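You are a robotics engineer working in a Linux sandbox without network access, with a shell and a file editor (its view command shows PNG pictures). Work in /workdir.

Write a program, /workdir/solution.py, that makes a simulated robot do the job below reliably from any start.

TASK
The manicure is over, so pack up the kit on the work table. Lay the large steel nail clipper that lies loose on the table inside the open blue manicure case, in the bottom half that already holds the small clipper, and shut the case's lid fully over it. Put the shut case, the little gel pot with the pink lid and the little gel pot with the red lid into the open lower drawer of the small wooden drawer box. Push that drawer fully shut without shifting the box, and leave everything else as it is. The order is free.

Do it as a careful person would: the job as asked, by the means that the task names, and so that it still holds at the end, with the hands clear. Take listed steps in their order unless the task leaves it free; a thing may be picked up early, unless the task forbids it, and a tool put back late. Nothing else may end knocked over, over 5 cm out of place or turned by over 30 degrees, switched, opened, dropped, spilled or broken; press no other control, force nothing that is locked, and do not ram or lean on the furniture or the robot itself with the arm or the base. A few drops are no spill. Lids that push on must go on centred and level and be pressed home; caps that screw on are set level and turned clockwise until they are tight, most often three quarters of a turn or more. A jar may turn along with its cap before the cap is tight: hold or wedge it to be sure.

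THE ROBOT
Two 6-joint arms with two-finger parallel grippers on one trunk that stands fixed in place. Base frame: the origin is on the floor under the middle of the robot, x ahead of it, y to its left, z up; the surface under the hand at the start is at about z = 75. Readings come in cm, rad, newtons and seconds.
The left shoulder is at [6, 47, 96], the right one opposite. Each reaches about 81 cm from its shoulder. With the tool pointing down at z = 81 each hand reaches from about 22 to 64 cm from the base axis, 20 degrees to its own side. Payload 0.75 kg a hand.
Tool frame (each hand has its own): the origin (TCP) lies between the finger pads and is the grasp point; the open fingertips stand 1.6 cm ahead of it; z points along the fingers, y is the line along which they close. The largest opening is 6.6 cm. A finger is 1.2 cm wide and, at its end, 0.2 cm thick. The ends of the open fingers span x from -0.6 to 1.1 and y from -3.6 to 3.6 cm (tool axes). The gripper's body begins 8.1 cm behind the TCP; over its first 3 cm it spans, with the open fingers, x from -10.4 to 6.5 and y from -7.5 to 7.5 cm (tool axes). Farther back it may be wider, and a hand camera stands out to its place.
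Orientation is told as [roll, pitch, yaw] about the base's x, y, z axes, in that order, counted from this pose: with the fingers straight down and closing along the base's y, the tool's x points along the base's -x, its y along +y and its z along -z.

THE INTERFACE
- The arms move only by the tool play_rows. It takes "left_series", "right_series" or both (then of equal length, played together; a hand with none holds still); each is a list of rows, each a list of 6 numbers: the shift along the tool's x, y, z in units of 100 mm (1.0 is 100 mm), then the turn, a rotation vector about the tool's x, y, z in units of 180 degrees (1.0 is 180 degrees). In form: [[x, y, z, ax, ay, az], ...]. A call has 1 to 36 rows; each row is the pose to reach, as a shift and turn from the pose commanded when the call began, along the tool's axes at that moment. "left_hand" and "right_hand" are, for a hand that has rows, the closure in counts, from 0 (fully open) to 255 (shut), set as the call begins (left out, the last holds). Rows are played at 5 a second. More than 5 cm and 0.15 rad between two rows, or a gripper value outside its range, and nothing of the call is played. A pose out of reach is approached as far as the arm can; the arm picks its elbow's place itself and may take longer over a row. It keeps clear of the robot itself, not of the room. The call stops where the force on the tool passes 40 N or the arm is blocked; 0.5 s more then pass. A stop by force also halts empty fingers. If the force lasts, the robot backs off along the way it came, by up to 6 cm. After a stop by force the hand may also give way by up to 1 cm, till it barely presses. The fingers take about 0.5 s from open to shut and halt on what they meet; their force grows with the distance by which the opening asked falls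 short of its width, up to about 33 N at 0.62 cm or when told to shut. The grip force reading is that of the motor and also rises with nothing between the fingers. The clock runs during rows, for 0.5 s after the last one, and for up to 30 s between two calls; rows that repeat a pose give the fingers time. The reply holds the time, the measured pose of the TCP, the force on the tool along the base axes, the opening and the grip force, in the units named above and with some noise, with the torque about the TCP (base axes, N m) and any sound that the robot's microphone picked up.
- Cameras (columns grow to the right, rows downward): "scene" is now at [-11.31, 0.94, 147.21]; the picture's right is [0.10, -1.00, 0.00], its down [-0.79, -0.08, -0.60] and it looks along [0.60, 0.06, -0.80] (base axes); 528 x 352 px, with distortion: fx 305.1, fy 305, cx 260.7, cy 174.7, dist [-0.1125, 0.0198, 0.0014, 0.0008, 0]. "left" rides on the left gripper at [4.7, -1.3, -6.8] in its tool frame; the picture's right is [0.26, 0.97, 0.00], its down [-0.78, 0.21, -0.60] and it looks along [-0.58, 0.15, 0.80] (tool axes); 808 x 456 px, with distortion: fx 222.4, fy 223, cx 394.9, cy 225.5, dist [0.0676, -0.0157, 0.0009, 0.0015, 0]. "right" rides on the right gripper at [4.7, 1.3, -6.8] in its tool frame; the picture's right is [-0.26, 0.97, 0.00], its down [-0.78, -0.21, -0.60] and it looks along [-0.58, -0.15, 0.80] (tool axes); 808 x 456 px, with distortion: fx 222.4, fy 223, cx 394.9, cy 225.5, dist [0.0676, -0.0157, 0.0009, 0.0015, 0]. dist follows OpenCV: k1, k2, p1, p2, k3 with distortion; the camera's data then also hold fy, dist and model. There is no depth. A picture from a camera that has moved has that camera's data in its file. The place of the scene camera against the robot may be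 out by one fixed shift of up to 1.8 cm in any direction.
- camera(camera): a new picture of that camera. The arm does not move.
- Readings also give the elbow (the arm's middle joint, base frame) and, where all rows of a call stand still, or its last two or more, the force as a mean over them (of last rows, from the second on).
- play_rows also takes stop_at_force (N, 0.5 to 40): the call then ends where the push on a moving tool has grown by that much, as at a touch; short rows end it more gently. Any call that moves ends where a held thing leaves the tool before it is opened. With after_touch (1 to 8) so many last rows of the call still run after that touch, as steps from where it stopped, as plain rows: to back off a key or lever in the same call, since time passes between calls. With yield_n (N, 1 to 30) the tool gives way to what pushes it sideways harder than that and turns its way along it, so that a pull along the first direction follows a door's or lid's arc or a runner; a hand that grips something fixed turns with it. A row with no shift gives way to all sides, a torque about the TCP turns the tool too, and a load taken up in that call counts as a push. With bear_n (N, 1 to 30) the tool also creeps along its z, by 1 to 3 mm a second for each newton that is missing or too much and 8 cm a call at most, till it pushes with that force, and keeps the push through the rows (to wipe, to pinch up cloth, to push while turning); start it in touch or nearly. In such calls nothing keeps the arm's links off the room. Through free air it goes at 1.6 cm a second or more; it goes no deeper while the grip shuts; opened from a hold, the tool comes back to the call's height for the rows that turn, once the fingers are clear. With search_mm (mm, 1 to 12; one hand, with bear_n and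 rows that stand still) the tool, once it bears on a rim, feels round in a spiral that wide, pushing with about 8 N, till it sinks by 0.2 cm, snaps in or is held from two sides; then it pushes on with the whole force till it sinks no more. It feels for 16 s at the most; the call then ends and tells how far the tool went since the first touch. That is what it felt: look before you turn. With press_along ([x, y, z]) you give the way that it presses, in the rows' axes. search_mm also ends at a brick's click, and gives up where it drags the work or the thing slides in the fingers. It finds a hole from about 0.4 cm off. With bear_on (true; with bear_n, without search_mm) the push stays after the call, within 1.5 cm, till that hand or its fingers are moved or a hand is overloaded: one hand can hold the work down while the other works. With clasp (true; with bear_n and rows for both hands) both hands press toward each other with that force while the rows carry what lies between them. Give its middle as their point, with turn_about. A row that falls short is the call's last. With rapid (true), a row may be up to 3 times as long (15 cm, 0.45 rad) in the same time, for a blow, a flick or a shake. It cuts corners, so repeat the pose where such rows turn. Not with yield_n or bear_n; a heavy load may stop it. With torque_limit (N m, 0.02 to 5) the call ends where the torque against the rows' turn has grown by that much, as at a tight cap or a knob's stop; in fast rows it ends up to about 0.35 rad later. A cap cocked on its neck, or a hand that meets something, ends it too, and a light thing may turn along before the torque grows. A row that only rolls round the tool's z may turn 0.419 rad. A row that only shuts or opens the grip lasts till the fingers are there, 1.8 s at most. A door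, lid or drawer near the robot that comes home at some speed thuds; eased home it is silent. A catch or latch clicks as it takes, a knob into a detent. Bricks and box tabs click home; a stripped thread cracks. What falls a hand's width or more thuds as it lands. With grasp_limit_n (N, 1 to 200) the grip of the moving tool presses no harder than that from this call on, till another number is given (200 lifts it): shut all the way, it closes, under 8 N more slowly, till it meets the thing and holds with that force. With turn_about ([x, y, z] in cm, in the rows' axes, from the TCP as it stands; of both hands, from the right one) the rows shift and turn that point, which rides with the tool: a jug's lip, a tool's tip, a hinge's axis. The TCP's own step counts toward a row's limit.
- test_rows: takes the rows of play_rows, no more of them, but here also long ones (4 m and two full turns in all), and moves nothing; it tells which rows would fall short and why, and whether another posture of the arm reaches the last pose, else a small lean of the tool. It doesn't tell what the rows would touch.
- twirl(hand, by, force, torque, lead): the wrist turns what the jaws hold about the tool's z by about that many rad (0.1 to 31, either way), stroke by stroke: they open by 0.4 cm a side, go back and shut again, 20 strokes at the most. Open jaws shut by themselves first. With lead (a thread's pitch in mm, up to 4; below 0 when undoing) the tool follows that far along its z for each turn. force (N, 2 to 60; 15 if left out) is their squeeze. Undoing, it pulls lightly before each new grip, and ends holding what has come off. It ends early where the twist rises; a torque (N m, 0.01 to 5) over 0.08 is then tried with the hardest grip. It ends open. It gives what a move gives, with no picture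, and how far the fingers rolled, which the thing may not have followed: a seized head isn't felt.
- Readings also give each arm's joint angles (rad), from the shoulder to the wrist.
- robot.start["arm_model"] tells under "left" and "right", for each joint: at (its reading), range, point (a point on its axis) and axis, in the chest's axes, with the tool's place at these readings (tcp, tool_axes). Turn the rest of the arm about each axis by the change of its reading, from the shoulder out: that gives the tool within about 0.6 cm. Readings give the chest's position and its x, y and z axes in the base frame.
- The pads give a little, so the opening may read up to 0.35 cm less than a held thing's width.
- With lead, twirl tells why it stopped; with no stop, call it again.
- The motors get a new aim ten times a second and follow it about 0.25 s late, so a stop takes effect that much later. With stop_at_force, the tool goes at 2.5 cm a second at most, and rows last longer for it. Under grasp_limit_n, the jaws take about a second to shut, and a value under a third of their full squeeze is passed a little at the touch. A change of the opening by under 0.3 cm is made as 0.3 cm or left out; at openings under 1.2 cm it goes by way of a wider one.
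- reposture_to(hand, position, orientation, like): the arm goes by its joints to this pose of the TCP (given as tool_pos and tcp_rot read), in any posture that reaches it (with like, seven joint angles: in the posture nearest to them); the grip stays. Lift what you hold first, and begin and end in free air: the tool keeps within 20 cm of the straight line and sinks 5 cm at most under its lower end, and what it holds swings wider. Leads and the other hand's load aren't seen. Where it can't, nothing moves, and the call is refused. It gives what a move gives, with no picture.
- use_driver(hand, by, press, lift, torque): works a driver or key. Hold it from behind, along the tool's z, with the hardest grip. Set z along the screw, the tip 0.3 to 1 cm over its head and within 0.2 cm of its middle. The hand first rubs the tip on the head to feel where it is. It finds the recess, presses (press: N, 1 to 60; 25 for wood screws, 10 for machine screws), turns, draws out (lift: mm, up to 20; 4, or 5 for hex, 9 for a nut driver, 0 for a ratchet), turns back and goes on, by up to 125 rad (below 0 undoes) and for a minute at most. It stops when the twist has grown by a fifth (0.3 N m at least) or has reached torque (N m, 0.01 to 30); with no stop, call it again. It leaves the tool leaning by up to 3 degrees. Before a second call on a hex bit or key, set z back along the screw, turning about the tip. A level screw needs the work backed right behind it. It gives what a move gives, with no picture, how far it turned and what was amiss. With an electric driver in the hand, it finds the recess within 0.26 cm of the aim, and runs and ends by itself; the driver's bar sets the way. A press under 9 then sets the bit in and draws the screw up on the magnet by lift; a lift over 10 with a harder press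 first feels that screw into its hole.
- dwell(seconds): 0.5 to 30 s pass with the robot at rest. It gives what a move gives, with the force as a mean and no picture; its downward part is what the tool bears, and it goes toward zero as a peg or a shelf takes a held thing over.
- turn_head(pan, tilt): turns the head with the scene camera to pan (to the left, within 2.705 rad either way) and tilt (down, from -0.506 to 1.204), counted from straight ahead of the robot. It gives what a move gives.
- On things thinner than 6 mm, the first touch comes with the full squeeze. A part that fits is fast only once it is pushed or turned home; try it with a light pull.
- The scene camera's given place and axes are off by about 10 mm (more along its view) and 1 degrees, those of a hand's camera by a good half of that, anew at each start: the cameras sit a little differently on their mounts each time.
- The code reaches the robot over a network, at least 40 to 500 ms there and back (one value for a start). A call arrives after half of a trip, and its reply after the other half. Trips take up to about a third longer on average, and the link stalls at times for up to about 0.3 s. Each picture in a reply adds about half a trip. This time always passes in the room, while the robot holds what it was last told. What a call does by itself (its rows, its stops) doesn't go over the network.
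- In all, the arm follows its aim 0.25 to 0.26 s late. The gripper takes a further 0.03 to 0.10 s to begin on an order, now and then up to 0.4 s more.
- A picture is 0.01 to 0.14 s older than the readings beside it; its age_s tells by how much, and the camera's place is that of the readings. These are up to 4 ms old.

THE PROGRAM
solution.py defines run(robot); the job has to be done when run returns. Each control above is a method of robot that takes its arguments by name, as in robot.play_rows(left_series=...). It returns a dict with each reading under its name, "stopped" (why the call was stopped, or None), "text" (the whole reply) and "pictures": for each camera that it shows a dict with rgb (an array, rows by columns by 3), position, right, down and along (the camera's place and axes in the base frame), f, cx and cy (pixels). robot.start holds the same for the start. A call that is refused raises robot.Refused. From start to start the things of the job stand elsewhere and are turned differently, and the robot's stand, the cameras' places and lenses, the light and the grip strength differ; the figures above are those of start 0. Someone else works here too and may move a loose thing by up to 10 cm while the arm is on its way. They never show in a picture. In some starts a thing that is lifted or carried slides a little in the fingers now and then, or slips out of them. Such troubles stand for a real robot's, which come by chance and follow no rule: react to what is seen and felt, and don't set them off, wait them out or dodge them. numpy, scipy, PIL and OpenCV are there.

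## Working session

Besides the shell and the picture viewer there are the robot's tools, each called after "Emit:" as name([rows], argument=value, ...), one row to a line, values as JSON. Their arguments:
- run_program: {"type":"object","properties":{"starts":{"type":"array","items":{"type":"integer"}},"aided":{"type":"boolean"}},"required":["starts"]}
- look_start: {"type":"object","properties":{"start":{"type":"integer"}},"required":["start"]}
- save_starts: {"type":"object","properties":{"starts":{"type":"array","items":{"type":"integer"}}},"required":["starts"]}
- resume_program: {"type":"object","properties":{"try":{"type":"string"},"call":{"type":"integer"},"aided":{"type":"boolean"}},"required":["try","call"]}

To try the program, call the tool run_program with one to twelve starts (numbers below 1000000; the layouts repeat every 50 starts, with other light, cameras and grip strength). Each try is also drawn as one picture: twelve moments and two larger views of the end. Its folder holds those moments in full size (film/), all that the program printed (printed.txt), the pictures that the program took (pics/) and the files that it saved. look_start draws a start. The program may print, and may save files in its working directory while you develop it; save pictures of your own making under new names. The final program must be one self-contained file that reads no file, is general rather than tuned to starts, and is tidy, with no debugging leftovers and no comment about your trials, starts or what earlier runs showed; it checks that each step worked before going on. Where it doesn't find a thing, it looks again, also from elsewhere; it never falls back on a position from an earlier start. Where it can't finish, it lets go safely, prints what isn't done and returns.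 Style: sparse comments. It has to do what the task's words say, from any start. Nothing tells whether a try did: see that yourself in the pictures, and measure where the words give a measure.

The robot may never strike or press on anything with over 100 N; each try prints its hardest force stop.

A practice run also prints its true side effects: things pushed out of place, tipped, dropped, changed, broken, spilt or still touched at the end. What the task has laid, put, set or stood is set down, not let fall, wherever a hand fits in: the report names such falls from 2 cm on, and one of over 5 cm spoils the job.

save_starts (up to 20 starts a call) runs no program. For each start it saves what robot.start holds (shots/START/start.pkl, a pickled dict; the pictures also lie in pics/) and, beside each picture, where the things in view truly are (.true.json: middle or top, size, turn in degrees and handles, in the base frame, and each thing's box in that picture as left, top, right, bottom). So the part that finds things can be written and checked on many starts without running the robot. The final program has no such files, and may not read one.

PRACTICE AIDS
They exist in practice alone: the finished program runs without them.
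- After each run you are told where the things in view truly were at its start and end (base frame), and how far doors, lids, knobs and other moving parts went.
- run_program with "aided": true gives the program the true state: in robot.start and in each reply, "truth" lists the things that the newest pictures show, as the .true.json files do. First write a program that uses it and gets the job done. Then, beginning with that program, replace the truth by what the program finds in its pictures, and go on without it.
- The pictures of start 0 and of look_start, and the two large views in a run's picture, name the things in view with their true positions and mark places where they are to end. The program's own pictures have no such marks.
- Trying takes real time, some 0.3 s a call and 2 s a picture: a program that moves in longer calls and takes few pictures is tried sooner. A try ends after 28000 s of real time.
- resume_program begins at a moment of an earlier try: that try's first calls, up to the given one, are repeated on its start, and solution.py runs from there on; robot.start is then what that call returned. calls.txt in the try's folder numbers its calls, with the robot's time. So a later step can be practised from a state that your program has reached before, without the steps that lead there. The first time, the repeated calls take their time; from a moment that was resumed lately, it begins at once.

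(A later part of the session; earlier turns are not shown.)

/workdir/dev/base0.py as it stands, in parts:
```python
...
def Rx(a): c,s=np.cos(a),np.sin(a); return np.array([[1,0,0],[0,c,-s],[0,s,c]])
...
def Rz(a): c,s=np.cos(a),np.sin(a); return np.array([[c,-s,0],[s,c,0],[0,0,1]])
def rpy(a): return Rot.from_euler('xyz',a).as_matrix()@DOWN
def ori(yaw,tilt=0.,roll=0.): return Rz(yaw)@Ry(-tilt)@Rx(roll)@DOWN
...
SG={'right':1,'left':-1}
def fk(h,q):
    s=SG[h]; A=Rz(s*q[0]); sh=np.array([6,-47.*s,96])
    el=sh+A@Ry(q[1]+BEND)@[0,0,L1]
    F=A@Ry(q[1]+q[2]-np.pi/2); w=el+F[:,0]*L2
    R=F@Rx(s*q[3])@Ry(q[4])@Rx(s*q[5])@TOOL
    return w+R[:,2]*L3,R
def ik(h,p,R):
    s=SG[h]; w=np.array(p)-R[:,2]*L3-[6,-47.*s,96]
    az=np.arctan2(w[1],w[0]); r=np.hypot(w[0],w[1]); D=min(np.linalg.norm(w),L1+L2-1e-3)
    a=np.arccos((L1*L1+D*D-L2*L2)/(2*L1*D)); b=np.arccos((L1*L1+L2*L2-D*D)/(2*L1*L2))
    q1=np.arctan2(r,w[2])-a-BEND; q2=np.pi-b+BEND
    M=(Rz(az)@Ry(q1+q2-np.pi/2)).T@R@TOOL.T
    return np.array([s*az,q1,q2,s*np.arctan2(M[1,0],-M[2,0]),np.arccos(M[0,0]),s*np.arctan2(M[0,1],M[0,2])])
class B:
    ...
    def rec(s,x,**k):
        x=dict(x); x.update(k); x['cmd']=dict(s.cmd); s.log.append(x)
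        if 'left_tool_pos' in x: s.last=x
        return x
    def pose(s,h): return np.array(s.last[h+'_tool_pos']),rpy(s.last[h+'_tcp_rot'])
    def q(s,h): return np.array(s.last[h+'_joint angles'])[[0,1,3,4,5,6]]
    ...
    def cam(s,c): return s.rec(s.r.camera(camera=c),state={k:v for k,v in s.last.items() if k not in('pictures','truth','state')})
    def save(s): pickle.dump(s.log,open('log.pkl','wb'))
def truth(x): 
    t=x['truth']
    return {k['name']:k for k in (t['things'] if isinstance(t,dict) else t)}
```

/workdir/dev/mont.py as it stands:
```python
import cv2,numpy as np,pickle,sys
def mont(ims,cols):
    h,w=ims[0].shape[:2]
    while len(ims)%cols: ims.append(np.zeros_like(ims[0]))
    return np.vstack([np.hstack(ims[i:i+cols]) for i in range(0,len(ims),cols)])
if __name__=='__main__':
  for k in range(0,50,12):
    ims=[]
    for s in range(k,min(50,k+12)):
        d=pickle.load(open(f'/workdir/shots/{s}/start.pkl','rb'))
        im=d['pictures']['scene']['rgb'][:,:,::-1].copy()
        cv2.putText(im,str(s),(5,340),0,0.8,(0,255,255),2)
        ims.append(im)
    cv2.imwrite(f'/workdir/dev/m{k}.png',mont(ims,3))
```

Emit:
run_program(starts=[0])

```text
start 0: the program ran to its end; ended at 62 s after 53 calls; force stops 0; side effects: none; picture: runs/006_start0/film.png
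truly, at the start (base frame, cm): large nail clipper middle [54.6, -34.8, 75.1], turned -179.0 degrees; manicure case middle [44.7, -34.9, 75.7], turned 39.0 degrees; blue manicure case lid middle [42.1, -31.6, 79.1], turned to 92.3 degrees (shut 0.0, open 180.0); inside of the drawer box lower drawer top [49.8, 10.0, 76.6], turned -90.0 degrees; pink gel pot middle [42.0, 32.0, 76.0], turned -90.0 degrees; red gel pot middle [32.0, 30.0, 76.0], turned -90.0 degrees; drawer box lower drawer middle [49.5, 10.0, 77.8], slid to 14.0 (shut 0.0, open 14.5); blue set small nail clipper lever middle [43.1, -34.4, 75.8], turned to -0.0 degrees (shut 0.0, open 174.0); blue set small clipper elastic middle [42.8, -34.7, 75.7], slid to 0.24 (shut 0.0, open 0.6); blue set spare elastic middle [43.6, -35.8, 75.5], slid to -0.0 (shut 0.0, open 0.6); blue set large clipper elastic middle [44.5, -36.8, 75.6], slid to -0.0 (shut 0.0, open 0.6); blue case clasp button middle [46.7, -37.3, 76.2], slid to -0.0 (shut 0.0, open 0.2); blue set large nail clipper lever middle [54.0, -34.8, 75.4], turned to -0.0 degrees (shut 0.0, open 174.0); blue set large nail clipper jaw middle [54.1, -34.8, 75.3], turned to -0.0 degrees (shut 0.0, open 2.0); red gel pot lid middle [32.0, 30.0, 76.9], turned -90.0 degrees; drawer box upper drawer middle [63.5, 10.0, 84.4], slid to 0.0 (shut 0.0, open 14.5)
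truly, at the end (base frame, cm): large nail clipper middle [54.6, -34.8, 75.1], turned -179.0 degrees; manicure case middle [44.7, -34.9, 75.7], turned 39.0 degrees; blue manicure case lid middle [42.1, -31.6, 79.1], turned to 92.3 degrees (shut 0.0, open 180.0); inside of the drawer box lower drawer top [49.8, 10.0, 76.6], turned -90.0 degrees; pink gel pot middle [42.0, 32.0, 76.0], turned -90.0 degrees; red gel pot middle [32.0, 30.0, 76.0], turned -90.0 degrees; drawer box lower drawer middle [49.5, 10.0, 77.8], slid to 14.0 (shut 0.0, open 14.5); blue set large nail clipper lever middle [54.0, -34.8, 75.4], turned to -0.0 degrees (shut 0.0, open 174.0); blue set large nail clipper jaw middle [54.1, -34.8, 75.3], turned to -0.0 degrees (shut 0.0, open 2.0); ear pick middle [64.5, -15.0, 75.1], turned -106.0 degrees; red gel pot lid middle [32.0, 30.0, 76.9], turned -90.0 degrees; drawer box upper drawer middle [63.5, 10.0, 84.4], slid to 0.0 (shut 0.0, open 14.5); pink gel pot lid middle [42.0, 32.0, 76.9], turned -90.0 degrees; blue gel pot lid middle [61.5, -39.9, 76.9], turned -76.0 degrees; blue gel pot middle [61.5, -39.9, 76.0], turned -76.0 degrees; small drawer box middle [66.0, 10.0, 82.1], turned -90.0 degrees
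truly, parts that move: blue manicure case lid turns from 0 (shut) to 180 (open) degrees: 92.3 at the start, 92.3 to 92.3 on the way, 92.3 at the end; drawer box lower drawer slides from 0 (shut) to 145 (open) mm: 140 at the start, 140 to 140 on the way, 140 at the end; blue set small nail clipper lever turns from 0 (shut) to 174 (open) degrees: -0 at the start, -0 to -0 on the way, -0 at the end; blue set small clipper elastic slides from 0 (shut) to 6 (open) mm: 2.4 at the start, 2.4 to 2.4 on the way, 2.4 at the end; blue set spare elastic slides from 0 (shut) to 6 (open) mm: -0 at the start, -0 to -0 on the way, -0 at the end; blue set large clipper elastic slides from 0 (shut) to 6 (open) mm: -0 at the start, -0 to -0 on the way, -0 at the end; blue case clasp button slides from 0 (shut) to 2 (open) mm: -0 at the start, -0 to -0 on the way, -0 at the end; blue set large nail clipper lever turns from 0 (shut) to 174 (open) degrees: -0 at the start, -0 to -0 on the way, -0 at the end
4.0, -1.1] op 6.59 None 36.9
 r [ 38.  -12.8  90. ] err [-0.16 -0.45 -0.69] dq [-4  5 18  2 -9 -9] F [-11.4, -13.3, -2.2] op 6.59 None 37.9
 r [ 38. -13.  90.] err [-0.15 -0.22 -0.68] dq [-1 10  8  2 -6 -6] F [-2.2, -1.3, 2.1] op 6.59 None 39.1
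 r [ 38.  -13.2  90. ] err [-0.12 -0.06 -0.7 ] dq [ 0 14  1  2 -3 -3] F [5.1, 7.0, 2.8] op 6.59 None 40.2
 r [ 38.  -13.4  90. ] err [-0.24 -0.07 -0.93] dq [ 2 19  2  2 -2 -2] F [6.6, 9.1, 2.3] op 6.59 None 41.2
 r [ 38.  -13.8  90. ] err [-0.2  -0.12 -1.3 ] dq [ 1 28  1  2 -1 -3] F [9.9, 10.5, 0.9] op 6.59 None 42.3
 r [ 38.  -14.2  90. ] err [-0.22 -0.17 -1.63] dq [ 0 37  0  2  0 -4] F [10.7, 13.6, -1.3] op 6.59 None 43.3
 r [ 38.  -14.6  90. ] err [-0.35 -0.15 -1.78] dq [ 2 40 -1  2  2 -1] F [13.1, 13.7, -1.2] op 6.59 None 44.4
 r [ 38. -15.  90.] err [-0.28 -0.06 -1.76] dq [ 4 42 -5  2  2  0] F [13.0, 14.3, -2.1] op 6.59 None 45.5
axis 2
 r [ 38.  -15.   90.2] err [-0.3  -0.07 -1.79] dq [ 4 40  0  2 -3  0] F [11.8, 11.9, -4.1] op 6.59 None 46.5
 r [ 38.  -15.   90.4] err [-0.33 -0.12 -1.91] dq [ 4 40  5  2 -7  0] F [8.5, 8.6, -4.2] op 6.59 None 47.6
 r [ 38.  -15.   90.6] err [-0.39 -0.24 -1.99] dq [ 2 41  9  2 -6 -1] F [5.2, 6.1, -5.5] op 6.59 None 48.7
 r [ 38.  -15.   90.8] err [-0.43 -0.28 -2.01] dq [ 2 38 12  2 -6 -1] F [4.4, 4.6, -6.8] op 6.59 None 49.7
 r [ 38. -15.  91.] err [-0.43 -0.3  -2.1 ] dq [ 2 40 11  2 -5 -1] F [-3.5, -3.0, -8.0] op 6.59 None 50.8
 r [ 38.  -15.   91.4] err [-0.44 -0.27 -2.3 ] dq [ 2 45 11  2 -7 -1] F [-2.3, -0.7, -9.7] op 6.59 None 51.9
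 r [ 38.  -15.   91.8] err [-0.43 -0.31 -2.29] dq [ 2 44 13  2 -7 -1] F [-0.7, -1.4, -8.3] op 6.59 None 52.9
 r [ 38.  -15.   92.2] err [-0.34 -0.23 -2.26] dq [ 2 46 10  2 -6 -1] F [-2.2, -0.9, -9.2] op 6.59 None 54.0
 r [ 38. -15.  92.] err [-0.31 -0.22 -1.99] dq [ 2 41  5  2 -1 -1] F [2.4, 2.2, -6.2] op 6.59 None 55.1
 r [ 38.  -15.   91.8] err [-0.27 -0.18 -1.76] dq [ 2 39  1  2  3 -1] F [3.6, 4.0, -4.4] op 6.59 None 56.1
 r [ 38.  -15.   91.6] err [-0.17 -0.07 -1.58] dq [ 2 37 -3  2  1 -1] F [12.1, 12.8, 0.2] op 6.59 None 57.2
 r [ 38.  -15.   91.2] err [-0.14 -0.03 -1.26] dq [ 2 32 -4  2  3 -1] F [10.1, 10.8, 0.7] op 6.59 None 58.3
 r [ 38.  -15.   90.8] err [-0.2  -0.09 -1.18] dq [ 2 28  0  2  1 -1] F [9.8, 9.1, 1.7] op 6.59 None 59.4
 r [ 38.  -15.   90.4] err [-0.18 -0.09 -0.94] dq [ 2 21  0  2  0 -1] F [8.5, 7.7, 2.6] op 6.59 None 60.4
 r [ 38. -15.  90.] err [-0.12 -0.01 -0.68] dq [ 2 16 -1  2 -1 -1] F [5.9, 5.0, 4.1] op 6.59 None 61.5
```

```bash
cd /workdir/runs/006_start0; head -36 printed.txt | cut -c1-130
```

```text
[ 41.384 -26.077  99.941] [ 41.32 -26.06  99.98] [ 34.603   7.505 100.351] [ 34.57   7.54 100.38]
 r [ 41.32 -26.06  99.98] err [0. 0. 0.] dq [ -1  10 -13   0  15  -3] F [0.0, -1.1, 0.2] op 6.59 None 0.0
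 r [ 38. -15.  90.] err [-0.34 -0.43  0.23] dq [-1 -8  6  0 16 -3] F [-10.6, -11.6, -0.2] op 6.59 None 2.1
dw r [ 38. -15.  90.] err [-0.27 -0.35  0.18] dq [ 0 -7  4  0 14 -3] F [-9.7, -9.1, 0.0] op 6.59 None 3.9
dw r [ 38. -15.  90.] err [-0.24 -0.3   0.2 ] dq [ 0 -5  2  0 14 -3] F [-8.3, -9.0, 0.3] op 6.59 None 5.8
dw r [ 38. -15.  90.] err [-0.26 -0.27  0.2 ] dq [ 0 -5  2  0 14 -3] F [-6.6, -7.7, 0.9] op 6.59 None 7.7
 r [ 38. -15.  90.] err [-0.25 -0.26  0.2 ] dq [ 0 -5  1  0 14 -3] F [-7.1, -7.3, 1.1] op 6.59 None 8.7
 r [ 38. -15.  90.] err [-0.24 -0.23  0.21] dq [ 0 -5  1  0 14 -3] F [-4.9, -5.2, 0.7] op 6.59 None 10.8
rep r [ 38. -15.  93.] err [-0.35 -0.31 -1.76] dq [ 0 29 16  0 -9 -3] F [-4.8, -4.3, -6.6] op 6.59 None 11.9
 r [ 38. -15.  90.] err [ 0.04  0.05 -0.21] dq [ 0  9 -6  0  2 -3] F [1.7, 2.6, 5.9] op 6.59 None 13.2
axis 0
 r [ 38.2 -15.   90. ] err [-0.16  0.03 -0.39] dq [ 3  9  2  0 -3  0] F [-3.7, -1.6, 2.8] op 6.59 None 14.2
 r [ 38.4 -15.   90. ] err [-0.29 -0.08 -0.59] dq [ 3  7  9  0 -6 -1] F [-8.3, -6.7, -0.6] op 6.59 None 15.4
 r [ 38.6 -15.   90. ] err [-0.36 -0.17 -0.67] dq [ 2  8 14  0 -8 -1] F [-13.0, -11.0, -2.5] op 6.59 None 16.4
 r [ 38.8 -15.   90. ] err [-0.34 -0.23 -0.58] dq [ 2  5 14  0 -5 -2] F [-13.4, -11.7, -2.1] op 6.59 None 17.5
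 r [ 39. -15.  90.] err [-0.35 -0.16 -0.62] dq [ 3  6 12  0 -5 -2] F [-13.3, -12.0, -1.7] op 6.59 None 18.5
 r [ 39.4 -15.   90. ] err [-0.34 -0.19 -0.65] dq [ 2  8 13  0 -6 -1] F [-12.3, -11.3, -1.1] op 6.59 None 19.6
 r [ 39.8 -15.   90. ] err [-0.36 -0.14 -0.68] dq [ 3  7 14  0 -8 -1] F [-13.5, -11.8, -1.9] op 6.59 None 20.8
 r [ 40.2 -15.   90. ] err [-0.43 -0.12 -0.63] dq [ 4  6 15  0 -6  0] F [-14.1, -11.0, -1.5] op 6.59 None 21.9
 r [ 40. -15.  90.] err [-0.2  -0.11 -0.63] dq [ 1 11  5  0 -3 -3] F [-0.8, -0.7, 2.9] op 6.59 None 22.9
 r [ 39.8 -15.   90. ] err [-0.05 -0.15 -0.72] dq [-2 15  1  0 -1 -6] F [6.8, 6.4, 4.2] op 6.59 None 24.0
 r [ 39.6 -15.   90. ] err [ 0.02 -0.29 -0.97] dq [-5 20  2  0 -2 -9] F [9.2, 7.0, 3.6] op 6.59 None 25.0
 r [ 39.2 -15.   90. ] err [ 0.   -0.3  -1.26] dq [ -4  29  -3   0   1 -10] F [10.6, 9.3, 1.0] op 6.59 None 26.1
 r [ 38.8 -15.   90. ] err [-0.06 -0.39 -1.74] dq [ -5  38   0   0   0 -10] F [14.2, 12.5, -1.8] op 6.59 None 27.2
 r [ 38.4 -15.   90. ] err [-0.06 -0.48 -1.87] dq [ -8  40   4   0  -3 -11] F [14.4, 13.6, -1.9] op 6.59 None 28.3
 r [ 38. -15.  90.] err [-0.01 -0.35 -1.86] dq [ -5  44  -3   0  -1 -10] F [13.6, 13.3, -2.8] op 6.59 None 29.4
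axis 1
 r [ 38.  -14.8  90. ] err [-0.2  -0.35 -1.84] dq [-4 38  6  0 -3 -7] F [7.8, 7.2, -3.4] op 6.59 None 30.4
 r [ 38.  -14.6  90. ] err [-0.29 -0.47 -1.84] dq [-3 33 13  0 -6 -8] F [-0.8, -2.6, -6.4] op 6.59 None 31.5
 r [ 38.  -14.4  90. ] err [-0.28 -0.47 -1.67] dq [-3 29 14  0 -6 -8] F [-5.0, -6.6, -6.7] op 6.59 None 32.5
 r [ 38.  -14.2  90. ] err [-0.15 -0.5  -1.4 ] dq [ -6  24  12   0  -5 -11] F [-6.9, -8.6, -4.5] op 6.59 None 33.6
 r [ 38. -14.  90.] err [-0.19 -0.46 -1.26] dq [-3 20 14  0 -8 -9] F [-8.2, -9.2, -3.1] op 6.59 None 34.7
 r [ 38.  -13.6  90. ] err [-0.06 -0.47 -0.75] dq [ -6  11  11   0  -4 -11] F [-10.2, -11.8, -2.3] op 6.59 None 35.8
 r [ 38.  -13.2  90. ] err [-0.13 -0.37 -0.56] dq [-5  5 14  2 -5 -8] F [-11.8, -14.0, -1.1] op 6.59 None 36.9
 r [ 38.  -12.8  90. ] err [-0.16 -0.45 -0.69] dq [-4  5 18  2 -9 -9] F [-11.4, -13.3, -2.2] op 6.59 None 37.9
 r [ 38. -13.  90.] err [-0.15 -0.22 -0.68] dq [-1 10  8  2 -6 -6] F [-2.2, -1.3, 2.1] op 6.59 None 39.1
```

```bash
cd /workdir; cat >> dev/base0.py <<'E'
def interp(p0,R0,p1,R1,step,astep=0.11):
    w=Rot.from_matrix(R0.T@R1).as_rotvec()
    n=int(max(1,np.ceil(np.linalg.norm(p1-p0)/step),np.ceil(np.linalg.norm(w)/astep)))
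    return [(p0+(p1-p0)*k/n,R0@Rot.from_rotvec(w*k/n).as_matrix()) for k in range(1,n+1)]
class C(B):
    def __init__(s,robot):
        B.__init__(s,robot)
        s.lo={h:np.array([-4,0,-4,-2,-5,-5.])/1000 for h in SG}; s.hi={h:np.array([4,38,12,2,3,3.])/1000 for h in SG}
    def mv(s,h,p,R,grip=None,step=2.5,hold=0,**kw):
        p=np.array(p,float); p0,R0=s.pose(h); path=interp(p0,R0,p,R,step)
        q0=s.q(h); qs=[q0]+[ik(h,*x) for x in path]
        lo,hi=s.lo[h],s.hi[h]; off=np.clip(q0-ik(h,*s.cmd[h]),lo,hi); cm=[]; run=np.zeros(6)
        for a,b in zip(qs,qs[1:]):
            d=b-a; g=np.clip(np.abs(d)/0.002,0,1)
            off=off+g*(np.where(d>0,lo,hi)-off); cm.append(fk(h,b-off))
            run=np.where(run*d>0,run+d,d)
        full=[]; prev=s.cmd[h]
        for c in cm: full+=interp(*prev,*c,4.8,0.145); prev=c
        full+=[full[-1]]*hold
        while full:
            part,full=full[:36],full[36:]; pc,Rc=s.cmd[h]
            a={h+'_series':[list(np.r_[Rc.T@(x-pc)/10,Rot.from_matrix(Rc.T@r).as_rotvec()/np.pi]) for x,r in part]}
            if grip is not None: a[h+'_hand']=grip
            x=s.r.play_rows(**a,**kw); s.cmd[h]=part[-1]; x=s.rec(x,hand=h,run=run,target=(p,R))
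        dq=s.q(h)-ik(h,*s.cmd[h]); k=np.clip((np.abs(run)-0.002)/0.01,0,0.8)
        if not x['stopped']:
            s.lo[h]=np.where(run>0,lo+k*(dq-lo),lo); s.hi[h]=np.where(run<0,hi+k*(dq-hi),hi)
        p1,R1=s.pose(h)
        print('mv',h[0],np.round(p,1),'err',np.round(p1-p,2),np.round(np.degrees(Rot.from_matrix(R1@R.T).as_rotvec()),1),'dq',np.round(1000*dq).astype(int),''.join('+' if r>.003 else '-' if r<-.003 else '.' for r in run),'F',x[h+'_wrist_force'],'op',x[h+'_opening'],x['stopped'] or '')
        return x
E
cat dev/base0.py > solution.py; cat >> solution.py <<'E'
def run(robot):
    b=C(robot); h='right'; D=np.radians
    T=truth(robot.start)
    c=np.array(T['manicure case']['centre']); yaw=D(T['manicure case']['yaw'])
    b.mv('left',[35,30,100],ori(0))
    b.mv(h,[33,-3,92],ori(0)); b.cam(h)
    b.mv(h,[33,-2,86],ori(0)); b.cam(h)
    b.mv(h,[35,-2,80],ori(0),grip=200); b.cam(h)
    b.mv(h,[35,-2,88],ori(0),grip=0)
    b.mv(h,[33,-13,88],ori(D(90)))
    b.mv(h,[33,-10,79],ori(D(90),D(40))); b.cam(h)
    b.mv(h,[36,-20,90],ori(D(90)))
    b.mv('left',[33,10,92],ori(D(-90),D(20)))
    b.mv('left',[33,1.5,80.5],ori(D(-90),D(20))); b.cam('left')
    b.mv('left',[33,0,88],ori(D(-90),D(20)))
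    b.mv(h,[33,-12,88],ori(D(90)),grip=0)
    b.mv('left',[33,0,90],ori(D(-90),D(75))); b.cam('left')
    b.mv(h,[33,-12,88],ori(D(90)),grip=255,hold=3); b.cam('left')
    b.mv(h,[33,-12,88],ori(D(0)),grip=255); b.cam('left')
    b.mv(h,[33,-25,92],ori(D(0)),grip=0)
    b.mv('left',[33,5,95],ori(D(0),0))
    b.mv('left',[38,15,92],ori(D(0),D(10))); b.cam('left')
    b.mv('left',[30,15,82],ori(D(0),D(30))); b.cam('left')
    b.mv('left',[30,15,90],ori(D(0),D(0)))
    b.mv('left',[30,36,90],ori(D(0),D(0))); b.cam('left')
    b.mv('left',[37,37,80],ori(D(0),D(0))); b.cam('left')
    b.mv('left',[37,37,95],ori(D(0),D(0)))
    b.mv(h,[27,-22,80],ori(D(-10)),grip=0); b.cam(h)
    b.mv(h,[27,-22,90],ori(D(-10)),grip=0)
    b.save()
E
```

```text
(no output)
```

Emit:
run_program(starts=[43], aided=true)

```text
start 43: the program ran to its end; ended at 53 s after 38 calls; force stops 1, the hardest at 40 N; side effects: none; picture: runs/007_start43/film.png
truly, at the start (base frame, cm): large nail clipper middle [25.5, -22.2, 75.1], turned -10.0 degrees; manicure case middle [33.0, -3.4, 75.7], turned -177.0 degrees; blue manicure case lid middle [33.3, -7.5, 79.1], turned to 92.3 degrees (shut 0.0, open 180.0); inside of the drawer box lower drawer top [44.8, 15.0, 76.6], turned -90.0 degrees; pink gel pot middle [37.0, 37.0, 76.0], turned -90.0 degrees; red gel pot middle [27.0, 35.0, 76.0], turned -90.0 degrees; drawer box lower drawer middle [44.5, 15.0, 77.8], slid to 14.0 (shut 0.0, open 14.5); blue set ear pick elastic middle [33.4, -7.4, 79.9], slid to -0.0 (shut 0.0, open 0.6); blue set tweezers elastic middle [33.4, -7.3, 78.8], slid to -0.0 (shut 0.0, open 0.6); blue set file elastic middle [33.4, -7.1, 77.5], slid to -0.0 (shut 0.0, open 0.6); blue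 case clasp button middle [32.9, -0.2, 76.2], slid to -0.0 (shut 0.0, open 0.2); blue set small nail clipper lever middle [34.1, -4.6, 75.8], turned to -0.0 degrees (shut 0.0, open 174.0); blue set small nail clipper jaw middle [34.2, -4.6, 75.7], turned to -0.0 degrees (shut 0.0, open 2.0); blue set large clipper elastic middle [34.4, -1.9, 75.6], slid to -0.0 (shut 0.0, open 0.6); blue set small clipper elastic middle [34.6, -4.6, 75.7], slid to 0.24 (shut 0.0, open 0.6); blue set spare elastic middle [34.5, -3.3, 75.5], slid to -0.0 (shut 0.0, open 0.6)
truly, at the end (base frame, cm): large nail clipper middle [25.5, -22.2, 75.1], turned -10.0 degrees; manicure case middle [33.0, -3.4, 75.7], turned -177.0 degrees; blue manicure case lid middle [33.3, -7.6, 79.1], turned to 94.1 degrees (shut 0.0, open 180.0); inside of the drawer box lower drawer top [45.1, 15.0, 76.6], turned -90.0 degrees; pink gel pot middle [37.0, 37.0, 76.0], turned -90.0 degrees; red gel pot middle [27.0, 35.0, 76.0], turned -90.0 degrees; drawer box lower drawer middle [44.8, 15.0, 77.8], slid to 13.68 (shut 0.0, open 14.5); blue set large nail clipper lever middle [26.1, -22.3, 75.4], turned to -0.0 degrees (shut 0.0, open 174.0); blue set large nail clipper jaw middle [26.0, -22.3, 75.3], turned to -0.0 degrees (shut 0.0, open 2.0); pink gel pot lid middle [37.0, 37.0, 76.9], turned -90.0 degrees; red gel pot lid middle [27.0, 35.0, 76.9], turned -90.0 degrees; gold ring middle [46.0, 40.7, 75.2], turned -90.0 degrees; silver ring middle [47.1, 38.1, 75.2], turned -90.0 degrees; lid middle [54.5, 37.5, 79.8], turned -70.0 degrees; body butter jar middle [54.5, 37.5, 77.5], turned -70.0 degrees; blue set large clipper elastic middle [34.4, -1.9, 75.6], slid to -0.0 (shut 0.0, open 0.6)
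truly, parts that move: blue manicure case lid turns from 0 (shut) to 180 (open) degrees: 92.3 at the start, 92.3 to 94.1 on the way, 94.1 at the end; drawer box lower drawer slides from 0 (shut) to 145 (open) mm: 140 at the start, 136.8 to 140 on the way, 136.8 at the end; blue set ear pick elastic slides from 0 (shut) to 6 (open) mm: -0 at the start, -0 to -0 on the way, -0 at the end; blue set tweezers elastic slides from 0 (shut) to 6 (open) mm: -0 at the start, -0 to -0 on the way, -0 at the end; blue set file elastic slides from 0 (shut) to 6 (open) mm: -0 at the start, -0 to -0 on the way, -0 at the end; blue case clasp button slides from 0 (shut) to 2 (open) mm: -0 at the start, -0 to -0 on the way, -0 at the end; blue set small nail clipper lever turns from 0 (shut) to 174 (open) degrees: -0 at the start, -0 to -0 on the way, -0 at the end; blue set small nail clipper jaw turns from 0 (shut) to 2 (open) degrees: -0 at the start, -0 to -0 on the way, -0 at the end
++++- F [1.1, 2.3, 3.7] op 6.55 
mv r [ 36. -20.  90.] err [-0.22 -0.06  0.29] [ 0.1  0.3 -0.3] dq [-2 23  3  5  5 -1] +---++ F [1.9, 0.6, -8.5] op 6.55 
mv l [33. 10. 92.] err [-0.08 -0.18  0.54] [-0.4 -0.8  0.1] dq [  1 -10  11 -10  11  14] ++-+-- F [-8.5, 12.2, 0.0] op 6.61 
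mv l [33.   1.5 80.5] err [ 0.21 -0.11  0.41] [0.  0.2 0.9] dq [ -2  -9  -4 -17  26  16] ++-+-+ F [-9.6, 12.8, 5.5] op 6.59 
mv l [33.  0. 88.] err [-0.22  0.35 -0.65] [ 1.4  0.5 -0.4] dq [ 1 39 -1 -9 10 15] +---++ F [0.4, 0.3, -9.5] op 6.61 
mv r [ 33. -12.  88.] err [ 2.79 -3.8   0.12] [-0.4  0.8 -4.4] dq [-111  -46   37   -3    6  -37] ++-..+ F [11.6, 14.1, -2.4] op 6.55 stopped in row 4 (right hand): the force on the tool passed its limit at 40 N (the readings are from after the stop) (hand on the other arm); the commanded pose is now the measured one
mv l [33.  0. 90.] err [ 1.45  1.79 -2.02] [4.2 0.9 2.4] dq [-35   3   1 -50 -42  32] -++++- F [0.6, -2.6, 5.5] op 6.61 
mv r [ 33. -12.  88.] err [ 2.97 -4.1   0.16] [-0.6  0.4 -4. ] dq [-115  -51   42    2    7  -44] ++--.+ F [6.0, 6.2, -4.6] op 0.0 
mv r [ 33. -12.  88.] err [ 0.41 -0.76  0.8 ] [ 0.8 -0.4 -0.9] dq [-112  -74   53   -4    2  -42] ++-..+ F [-7.0, -10.1, -2.3] op 0.0 
mv r [ 33. -25.  92.] err [ 2.23 -3.94  1.76] [ 1.6 -1.1 -2.2] dq [-131  -32   -2   18   21  -65] --+-+- F [12.2, 8.1, -1.6] op 6.57 
mv l [33.  5. 95.] err [-1.09  0.69 -1.27] [ 3.   3.6 -1.1] dq [-27  23   6 -17  16  -8] -+-+++ F [-11.6, 16.9, -3.8] op 6.61 
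mv l [38. 15. 92.] err [ 0.07  0.07 -0.53] [ 1.6  0.6 -1.4] dq [-26  58 -17 -13  41   4] --+--- F [11.1, -13.5, -1.1] op 6.61 
mv l [30. 15. 82.] err [0.61 1.24 0.07] [-0.   1.6  1.9] dq [-39   2  -3  38  30 -52] +++--+ F [2.0, -2.8, 5.9] op 6.61 
mv l [30. 15. 90.] err [-0.23  0.45 -0.4 ] [ 1.3  0.6 -0.1] dq [-25  13   8 -27  19   8] -+-++- F [-8.3, 11.0, -1.0] op 6.61 
mv l [30. 36. 90.] err [ 0.44 -0.12  1.2 ] [ 0.1 -1.7  0.4] dq [-17  30 -27 -43  52  33] --++-- F [11.4, -6.6, -0.8] op 6.61 
mv l [37. 37. 80.] err [0.77 0.43 0.98] [ 0.4 -2.1  0.4] dq [-27 -14   2 -64  46  48] -+-+-- F [-9.4, 2.3, 3.1] op 6.61 
mv l [37. 37. 95.] err [ 0.12 -0.63  0.24] [-0.5  0.5 -1.3] dq [-22  46 -19 -46  33  25] +--++- F [2.2, 0.9, -8.3] op 6.61 
mv r [ 27. -22.  80.] err [-0.37 -1.63  0.18] [-0.9  0.4  0.2] dq [-131  -95   37    0   20  -61] +++--+ F [3.0, 1.6, 6.6] op 6.57 
mv r [ 27. -22.  90.] err [-0.28  0.71  1.55] [ 3.4 -0.2 -1.4] dq [-125  -63   45   -3   15  -55] +--+++ F [0.4, 0.3, -9.3] op 6.57
```

```bash
cd /workdir/runs/007_start43; head -8 printed.txt | cut -c1-150; ls pics | grep png | tr '\n' ' ';  python3 - <<'E'
import sys,glob; sys.path.insert(0,'/workdir/dev')
from mont import *
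fs=sorted(glob.glob('pics/*.png'))[3:]
print(fs)
ims=[cv2.imread(f) for f in fs]
cv2.imwrite('/workdir/dev/a.png',mont([ims[i] for i in (2,3,4,5,7,8,9,11)],2))
E
```

```text
mv l [ 35.  30. 100.] err [-0.03  0.17  0.82] [-0.2 -0.5  0.1] dq [ -7  25 -16   2  19  -8] +-+.-+ F [14.3, -6.3, 3.8] op 6.61 
mv r [33. -3. 92.] err [-0.02  0.13  0.92] [ 0.2 -0.3 -0.3] dq [  7  -5 -10  -4  25  11] -+-.-- F [-12.2, -17.4, -0.9] op 6.61 
mv r [33. -2. 86.] err [0.08 0.45 0.78] [ 0.8 -0.5 -0.2] dq [ -1  -8 -22  -2  27   2] +++.-. F [2.3, 2.9, 5.0] op 6.61 
mv r [35. -2. 80.] err [ 0.01 -0.11  0.06] [ 0.3 -0.1 -0.2] dq [  5 -14   8   1  15   9] -+-.-- F [-10.1, -15.4, 3.7] op 1.4 
mv r [35. -2. 88.] err [ 0.02 -0.3   0.22] [-0.4  0.3 -0.1] dq [-2 35  1  4  7  0] .--.+. F [0.2, -1.5, -8.2] op 6.55 
mv r [ 33. -13.  88.] err [-0.03 -0.07  0.28] [ 0.2 -0.2  0.1] dq [  4  28 -17  -3  16   6] --+.-- F [10.7, 15.0, -2.3] op 6.55 
mv r [ 33. -10.  79.] err [-0.36 -0.42  0.1 ] [-1.3 -0.   0.3] dq [  8 -26  -8 -53  -6  52] -++++- F [1.1, 2.3, 3.7] op 6.55 
mv r [ 36. -20.  90.] err [-0.22 -0.06  0.29] [ 0.1  0.3 -0.3] dq [-2 23  3  5  5 -1] +---++ F [1.9, 0.6, -8.5] op 6.55 
000_left.png 000_right.png 000_scene.png 003_right.png 005_right.png 008_right.png 013_right.png 018_left.png 023_left.png 025_left.png 028_left.png 033_left.png 035_left.png 039_left.png 041_left.png 045_right.png ['pics/003_right.png', 'pics/005_right.png', 'pics/008_right.png', 'pics/013_right.png', 'pics/018_left.png', 'pics/023_left.png', 'pics/025_left.png', 'pics/028_left.png', 'pics/033_left.png', 'pics/035_left.png', 'pics/039_left.png', 'pics/041_left.png', 'pics/045_right.png']
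```

View /workdir/dev/a.png

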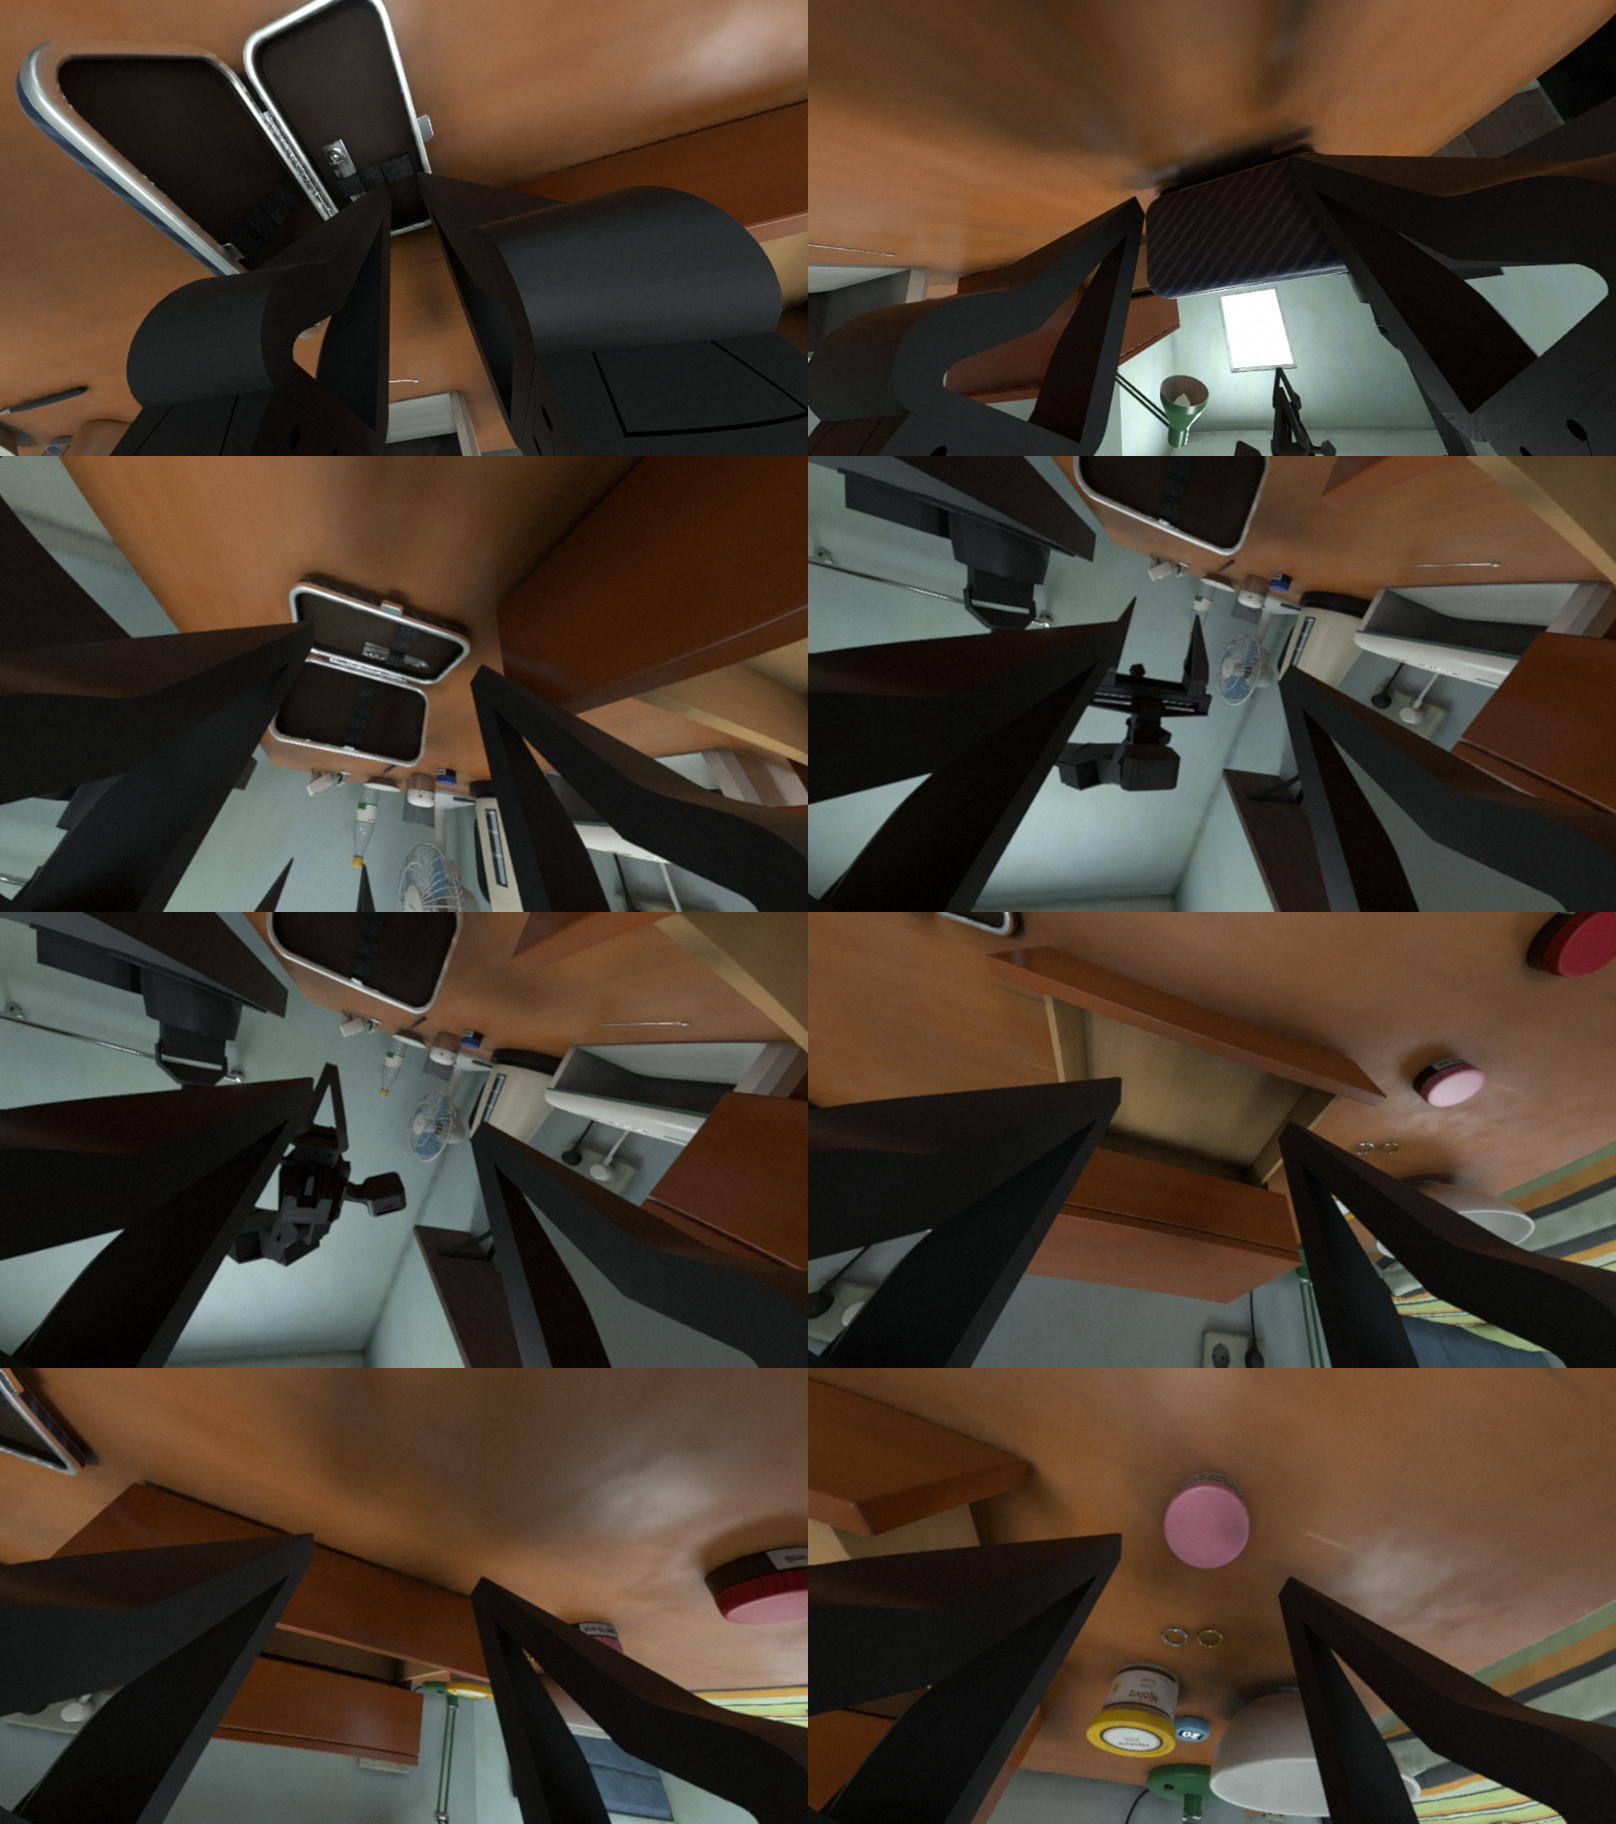

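```bash
cd /workdir; cat > dev/vis0.py <<'E'
import numpy as np, cv2, pickle, sys
sys.path.insert(0,'/workdir/dev')
from base0 import *
from scipy.optimize import least_squares
from scipy.ndimage import map_coordinates
class Cam:
    def __init__(s,p):
        s.rgb=p['rgb']; s.t=np.array(p['position'],float); R=np.c_[p['right'],p['down'],p['along']]
        u,_,v=np.linalg.svd(R); s.R=u@v
        s.f=np.array([p['f'],p['fy']]); s.c=np.array([p['cx'],p['cy']]); s.d=np.array(p['dist'])
    def moved(s,w,dt,about=None):
        import copy; o=copy.copy(s); Q=Rot.from_rotvec(w).as_matrix(); a=s.t if about is None else about
        o.R=Q@s.R; o.t=a+Q@(s.t-a)+dt; return o
    def proj(s,P):
        X=(np.asarray(P,float)-s.t)@s.R; z=np.maximum(X[...,2],1e-3); x=X[...,0]/z; y=X[...,1]/z
        r=np.minimum(x*x+y*y,4.2); k=1+s.d[0]*r+s.d[1]*r*r
        return np.stack([x*k+2*s.d[2]*x*y+s.d[3]*(r+2*x*x),y*k+s.d[2]*(r+2*y*y)+2*s.d[3]*x*y],-1)*s.f+s.c
    def ray(s,uv):
        m=(np.asarray(uv,float)-s.c)/s.f; x,y=m[...,0].copy(),m[...,1].copy()
        for _ in range(12):
            r=np.minimum(x*x+y*y,4.2); k=1+s.d[0]*r+s.d[1]*r*r
            x,y=(m[...,0]-2*s.d[2]*x*y-s.d[3]*(r+2*x*x))/k,(m[...,1]-s.d[2]*(r+2*y*y)-2*s.d[3]*x*y)/k
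        return np.stack([x,y,np.ones_like(x)],-1)@s.R.T
    def hit(s,uv,z):
        r=s.ray(uv); return s.t+r*((z-s.t[2])/r[...,2])[...,None]
def rrect(a,b,r,n=120):
    segs=[];L=2*(a-r),2*(b-r); per=2*sum(L)+2*np.pi*r; P=[];N=[]
    for t in (np.arange(n)+.5)/n*per:
        for k in range(4):
            l=L[k%2]; ang=-np.pi/2+k*np.pi/2; nn=np.array([np.cos(ang),np.sin(ang)]); tt=np.array([-nn[1],nn[0]]); e=(b,a)[k%2]
            if t<l: P.append(nn*e+tt*(t-l/2)); N.append(nn); break
            t-=l
            if t<np.pi/2*r:
                m=np.array([np.cos(ang+t/r),np.sin(ang+t/r)]); P.append(nn*(e-r)+tt*l/2+m*r); N.append(m); break
            t-=np.pi/2*r
    return np.c_[P,np.zeros(n)],np.c_[N,np.zeros(n)]
def load(run):
    return pickle.load(open(f'/workdir/runs/{run}/log.pkl','rb'))
E
cat > dev/t1.py <<'E'
from vis0 import *
from mont import mont
ims=[]
for run in ['005_start0','007_start43']:
    L=load(run); T=truth(L[0]); c=np.array(T['manicure case']['centre']); yaw=np.radians(T['manicure case']['yaw'])
    for x in L:
        for n,p in x.get('pictures',{}).items():
            if n=='scene': continue
            cam=Cam(p); g=np.mgrid[-8:8:.06,-9:9:.06]
            P=np.stack([g[1],-g[0],0*g[0]+.5],-1)@(Rz(yaw)@Rx(np.radians(-4))).T+c
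            uv=cam.proj(P).astype(np.float32); m=uv[133,150]
            if not(0<m[0]<808 and 0<m[1]<300) or np.linalg.norm(cam.t-c)>30: continue
            im=cv2.remap(cam.rgb[:,:,::-1],uv[...,0],uv[...,1],cv2.INTER_LINEAR)
            q=rrect(5.25,3,1.2)[0]; cv2.polylines(im,[np.int32(np.c_[(q[:,0]+9)/.06,(8-q[:,1])/.06])],True,(0,255,0),1)
            ims.append(im)
cv2.imwrite('a.png',mont(ims,5))
E
cd dev; python3 t1.py
```

```text
(no output)
```

View /workdir/dev/a.png

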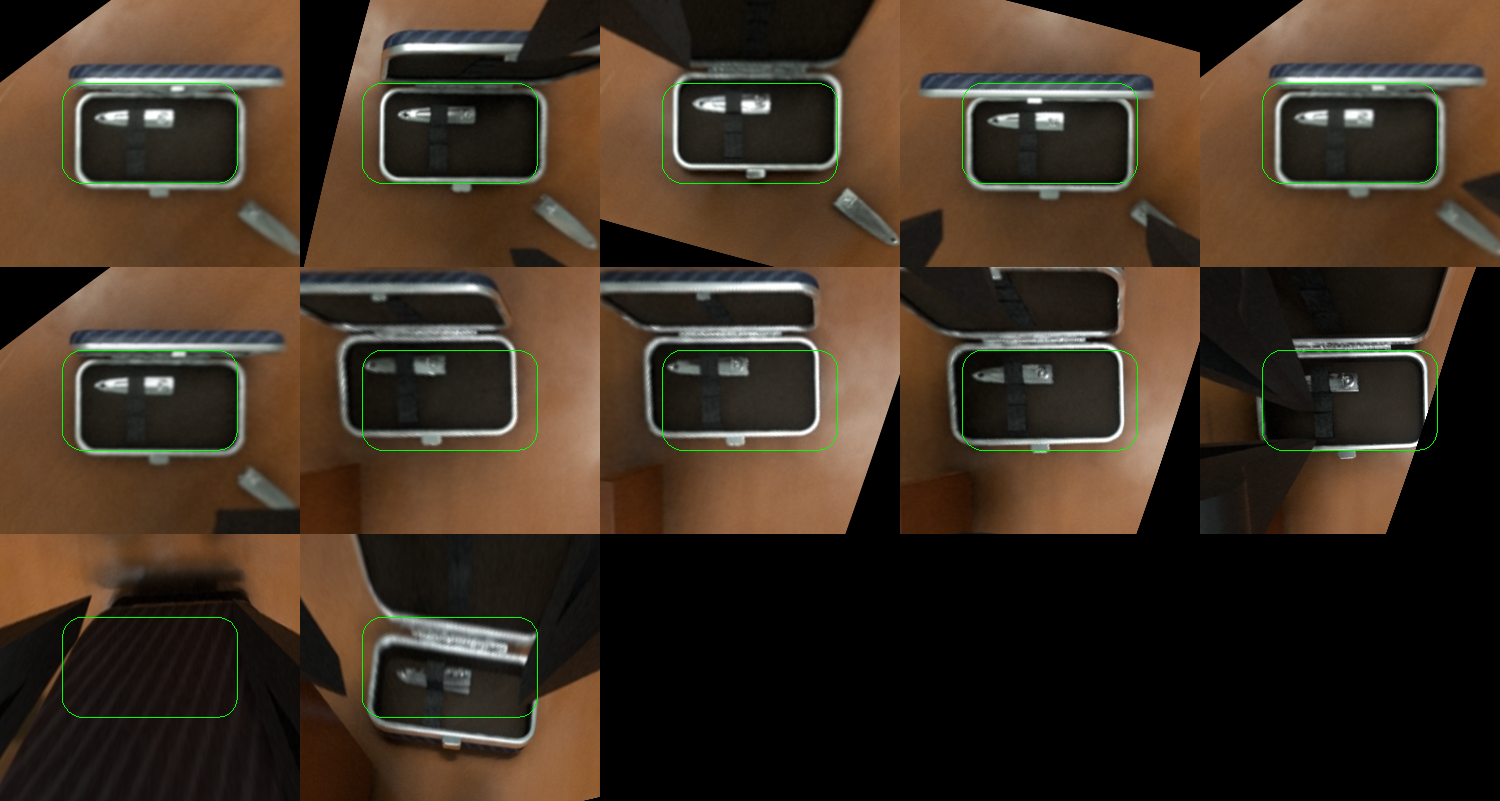

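```bash
cd /workdir/dev; cat > t2.py <<'E'
from vis0 import *
from mont import mont
ims=[]
for s in [0,6,9,11,15]:
    d=pickle.load(open(f'/workdir/shots/{s}/start.pkl','rb'))
    for h in ['right','left']:
        cam=Cam(d['pictures'][h]); p=np.array(d[h+'_tool_pos']); R=rpy(d[h+'_tcp_rot'])
        print(s,h,R.T@(cam.t-p),R.T@cam.R[:,2],R.T@cam.R[:,0])
        for sg in (-1,1):
            uv=cam.proj(p+np.array([[.6,sg*3.3,1.6],[-.6,sg*3.3,1.6]])@R.T)
            m=uv.mean(0).astype(int)
            im=cv2.resize(cam.rgb[m[1]-32:m[1]+32,m[0]-32:m[0]+32,::-1],None,fx=4,fy=4,interpolation=cv2.INTER_CUBIC)
            im=(255*(im/255)**.6).astype(np.uint8)
            for u in uv: cv2.circle(im,tuple(np.int32((u-m+32.5)*4)),3,(0,255,0),-1)
            ims.append(im)
cv2.imwrite('a.png',mont(ims[:12],4))
E
python3 t2.py
```

```text
0 right [ 4.742  1.225 -6.774] [-0.578 -0.154  0.802] [-0.256  0.967  0.001]
0 left [ 4.668 -1.239 -6.724] [-0.577  0.154  0.802] [0.257 0.966 0.   ]
6 right [ 4.809  1.248 -6.792] [-0.577 -0.152  0.802] [-0.255  0.967 -0.001]
6 left [ 4.701 -1.323 -6.727] [-0.576  0.153  0.803] [ 0.256  0.967 -0.   ]
9 right [ 4.711  1.239 -6.809] [-0.578 -0.151  0.802] [-0.254  0.967 -0.001]
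9 left [ 4.694 -1.167 -6.611] [-0.576  0.153  0.803] [0.257 0.966 0.001]
11 right [ 4.785  1.265 -6.821] [-0.577 -0.154  0.802] [-0.257  0.966  0.   ]
11 left [ 4.744 -1.322 -6.736] [-0.578  0.151  0.802] [0.256 0.967 0.003]
15 right [ 4.774  1.242 -6.829] [-0.575 -0.153  0.803] [-0.256  0.967  0.001]
15 left [ 4.807 -1.367 -6.703] [-0.575  0.153  0.804] [ 0.257  0.967 -0.001]
```

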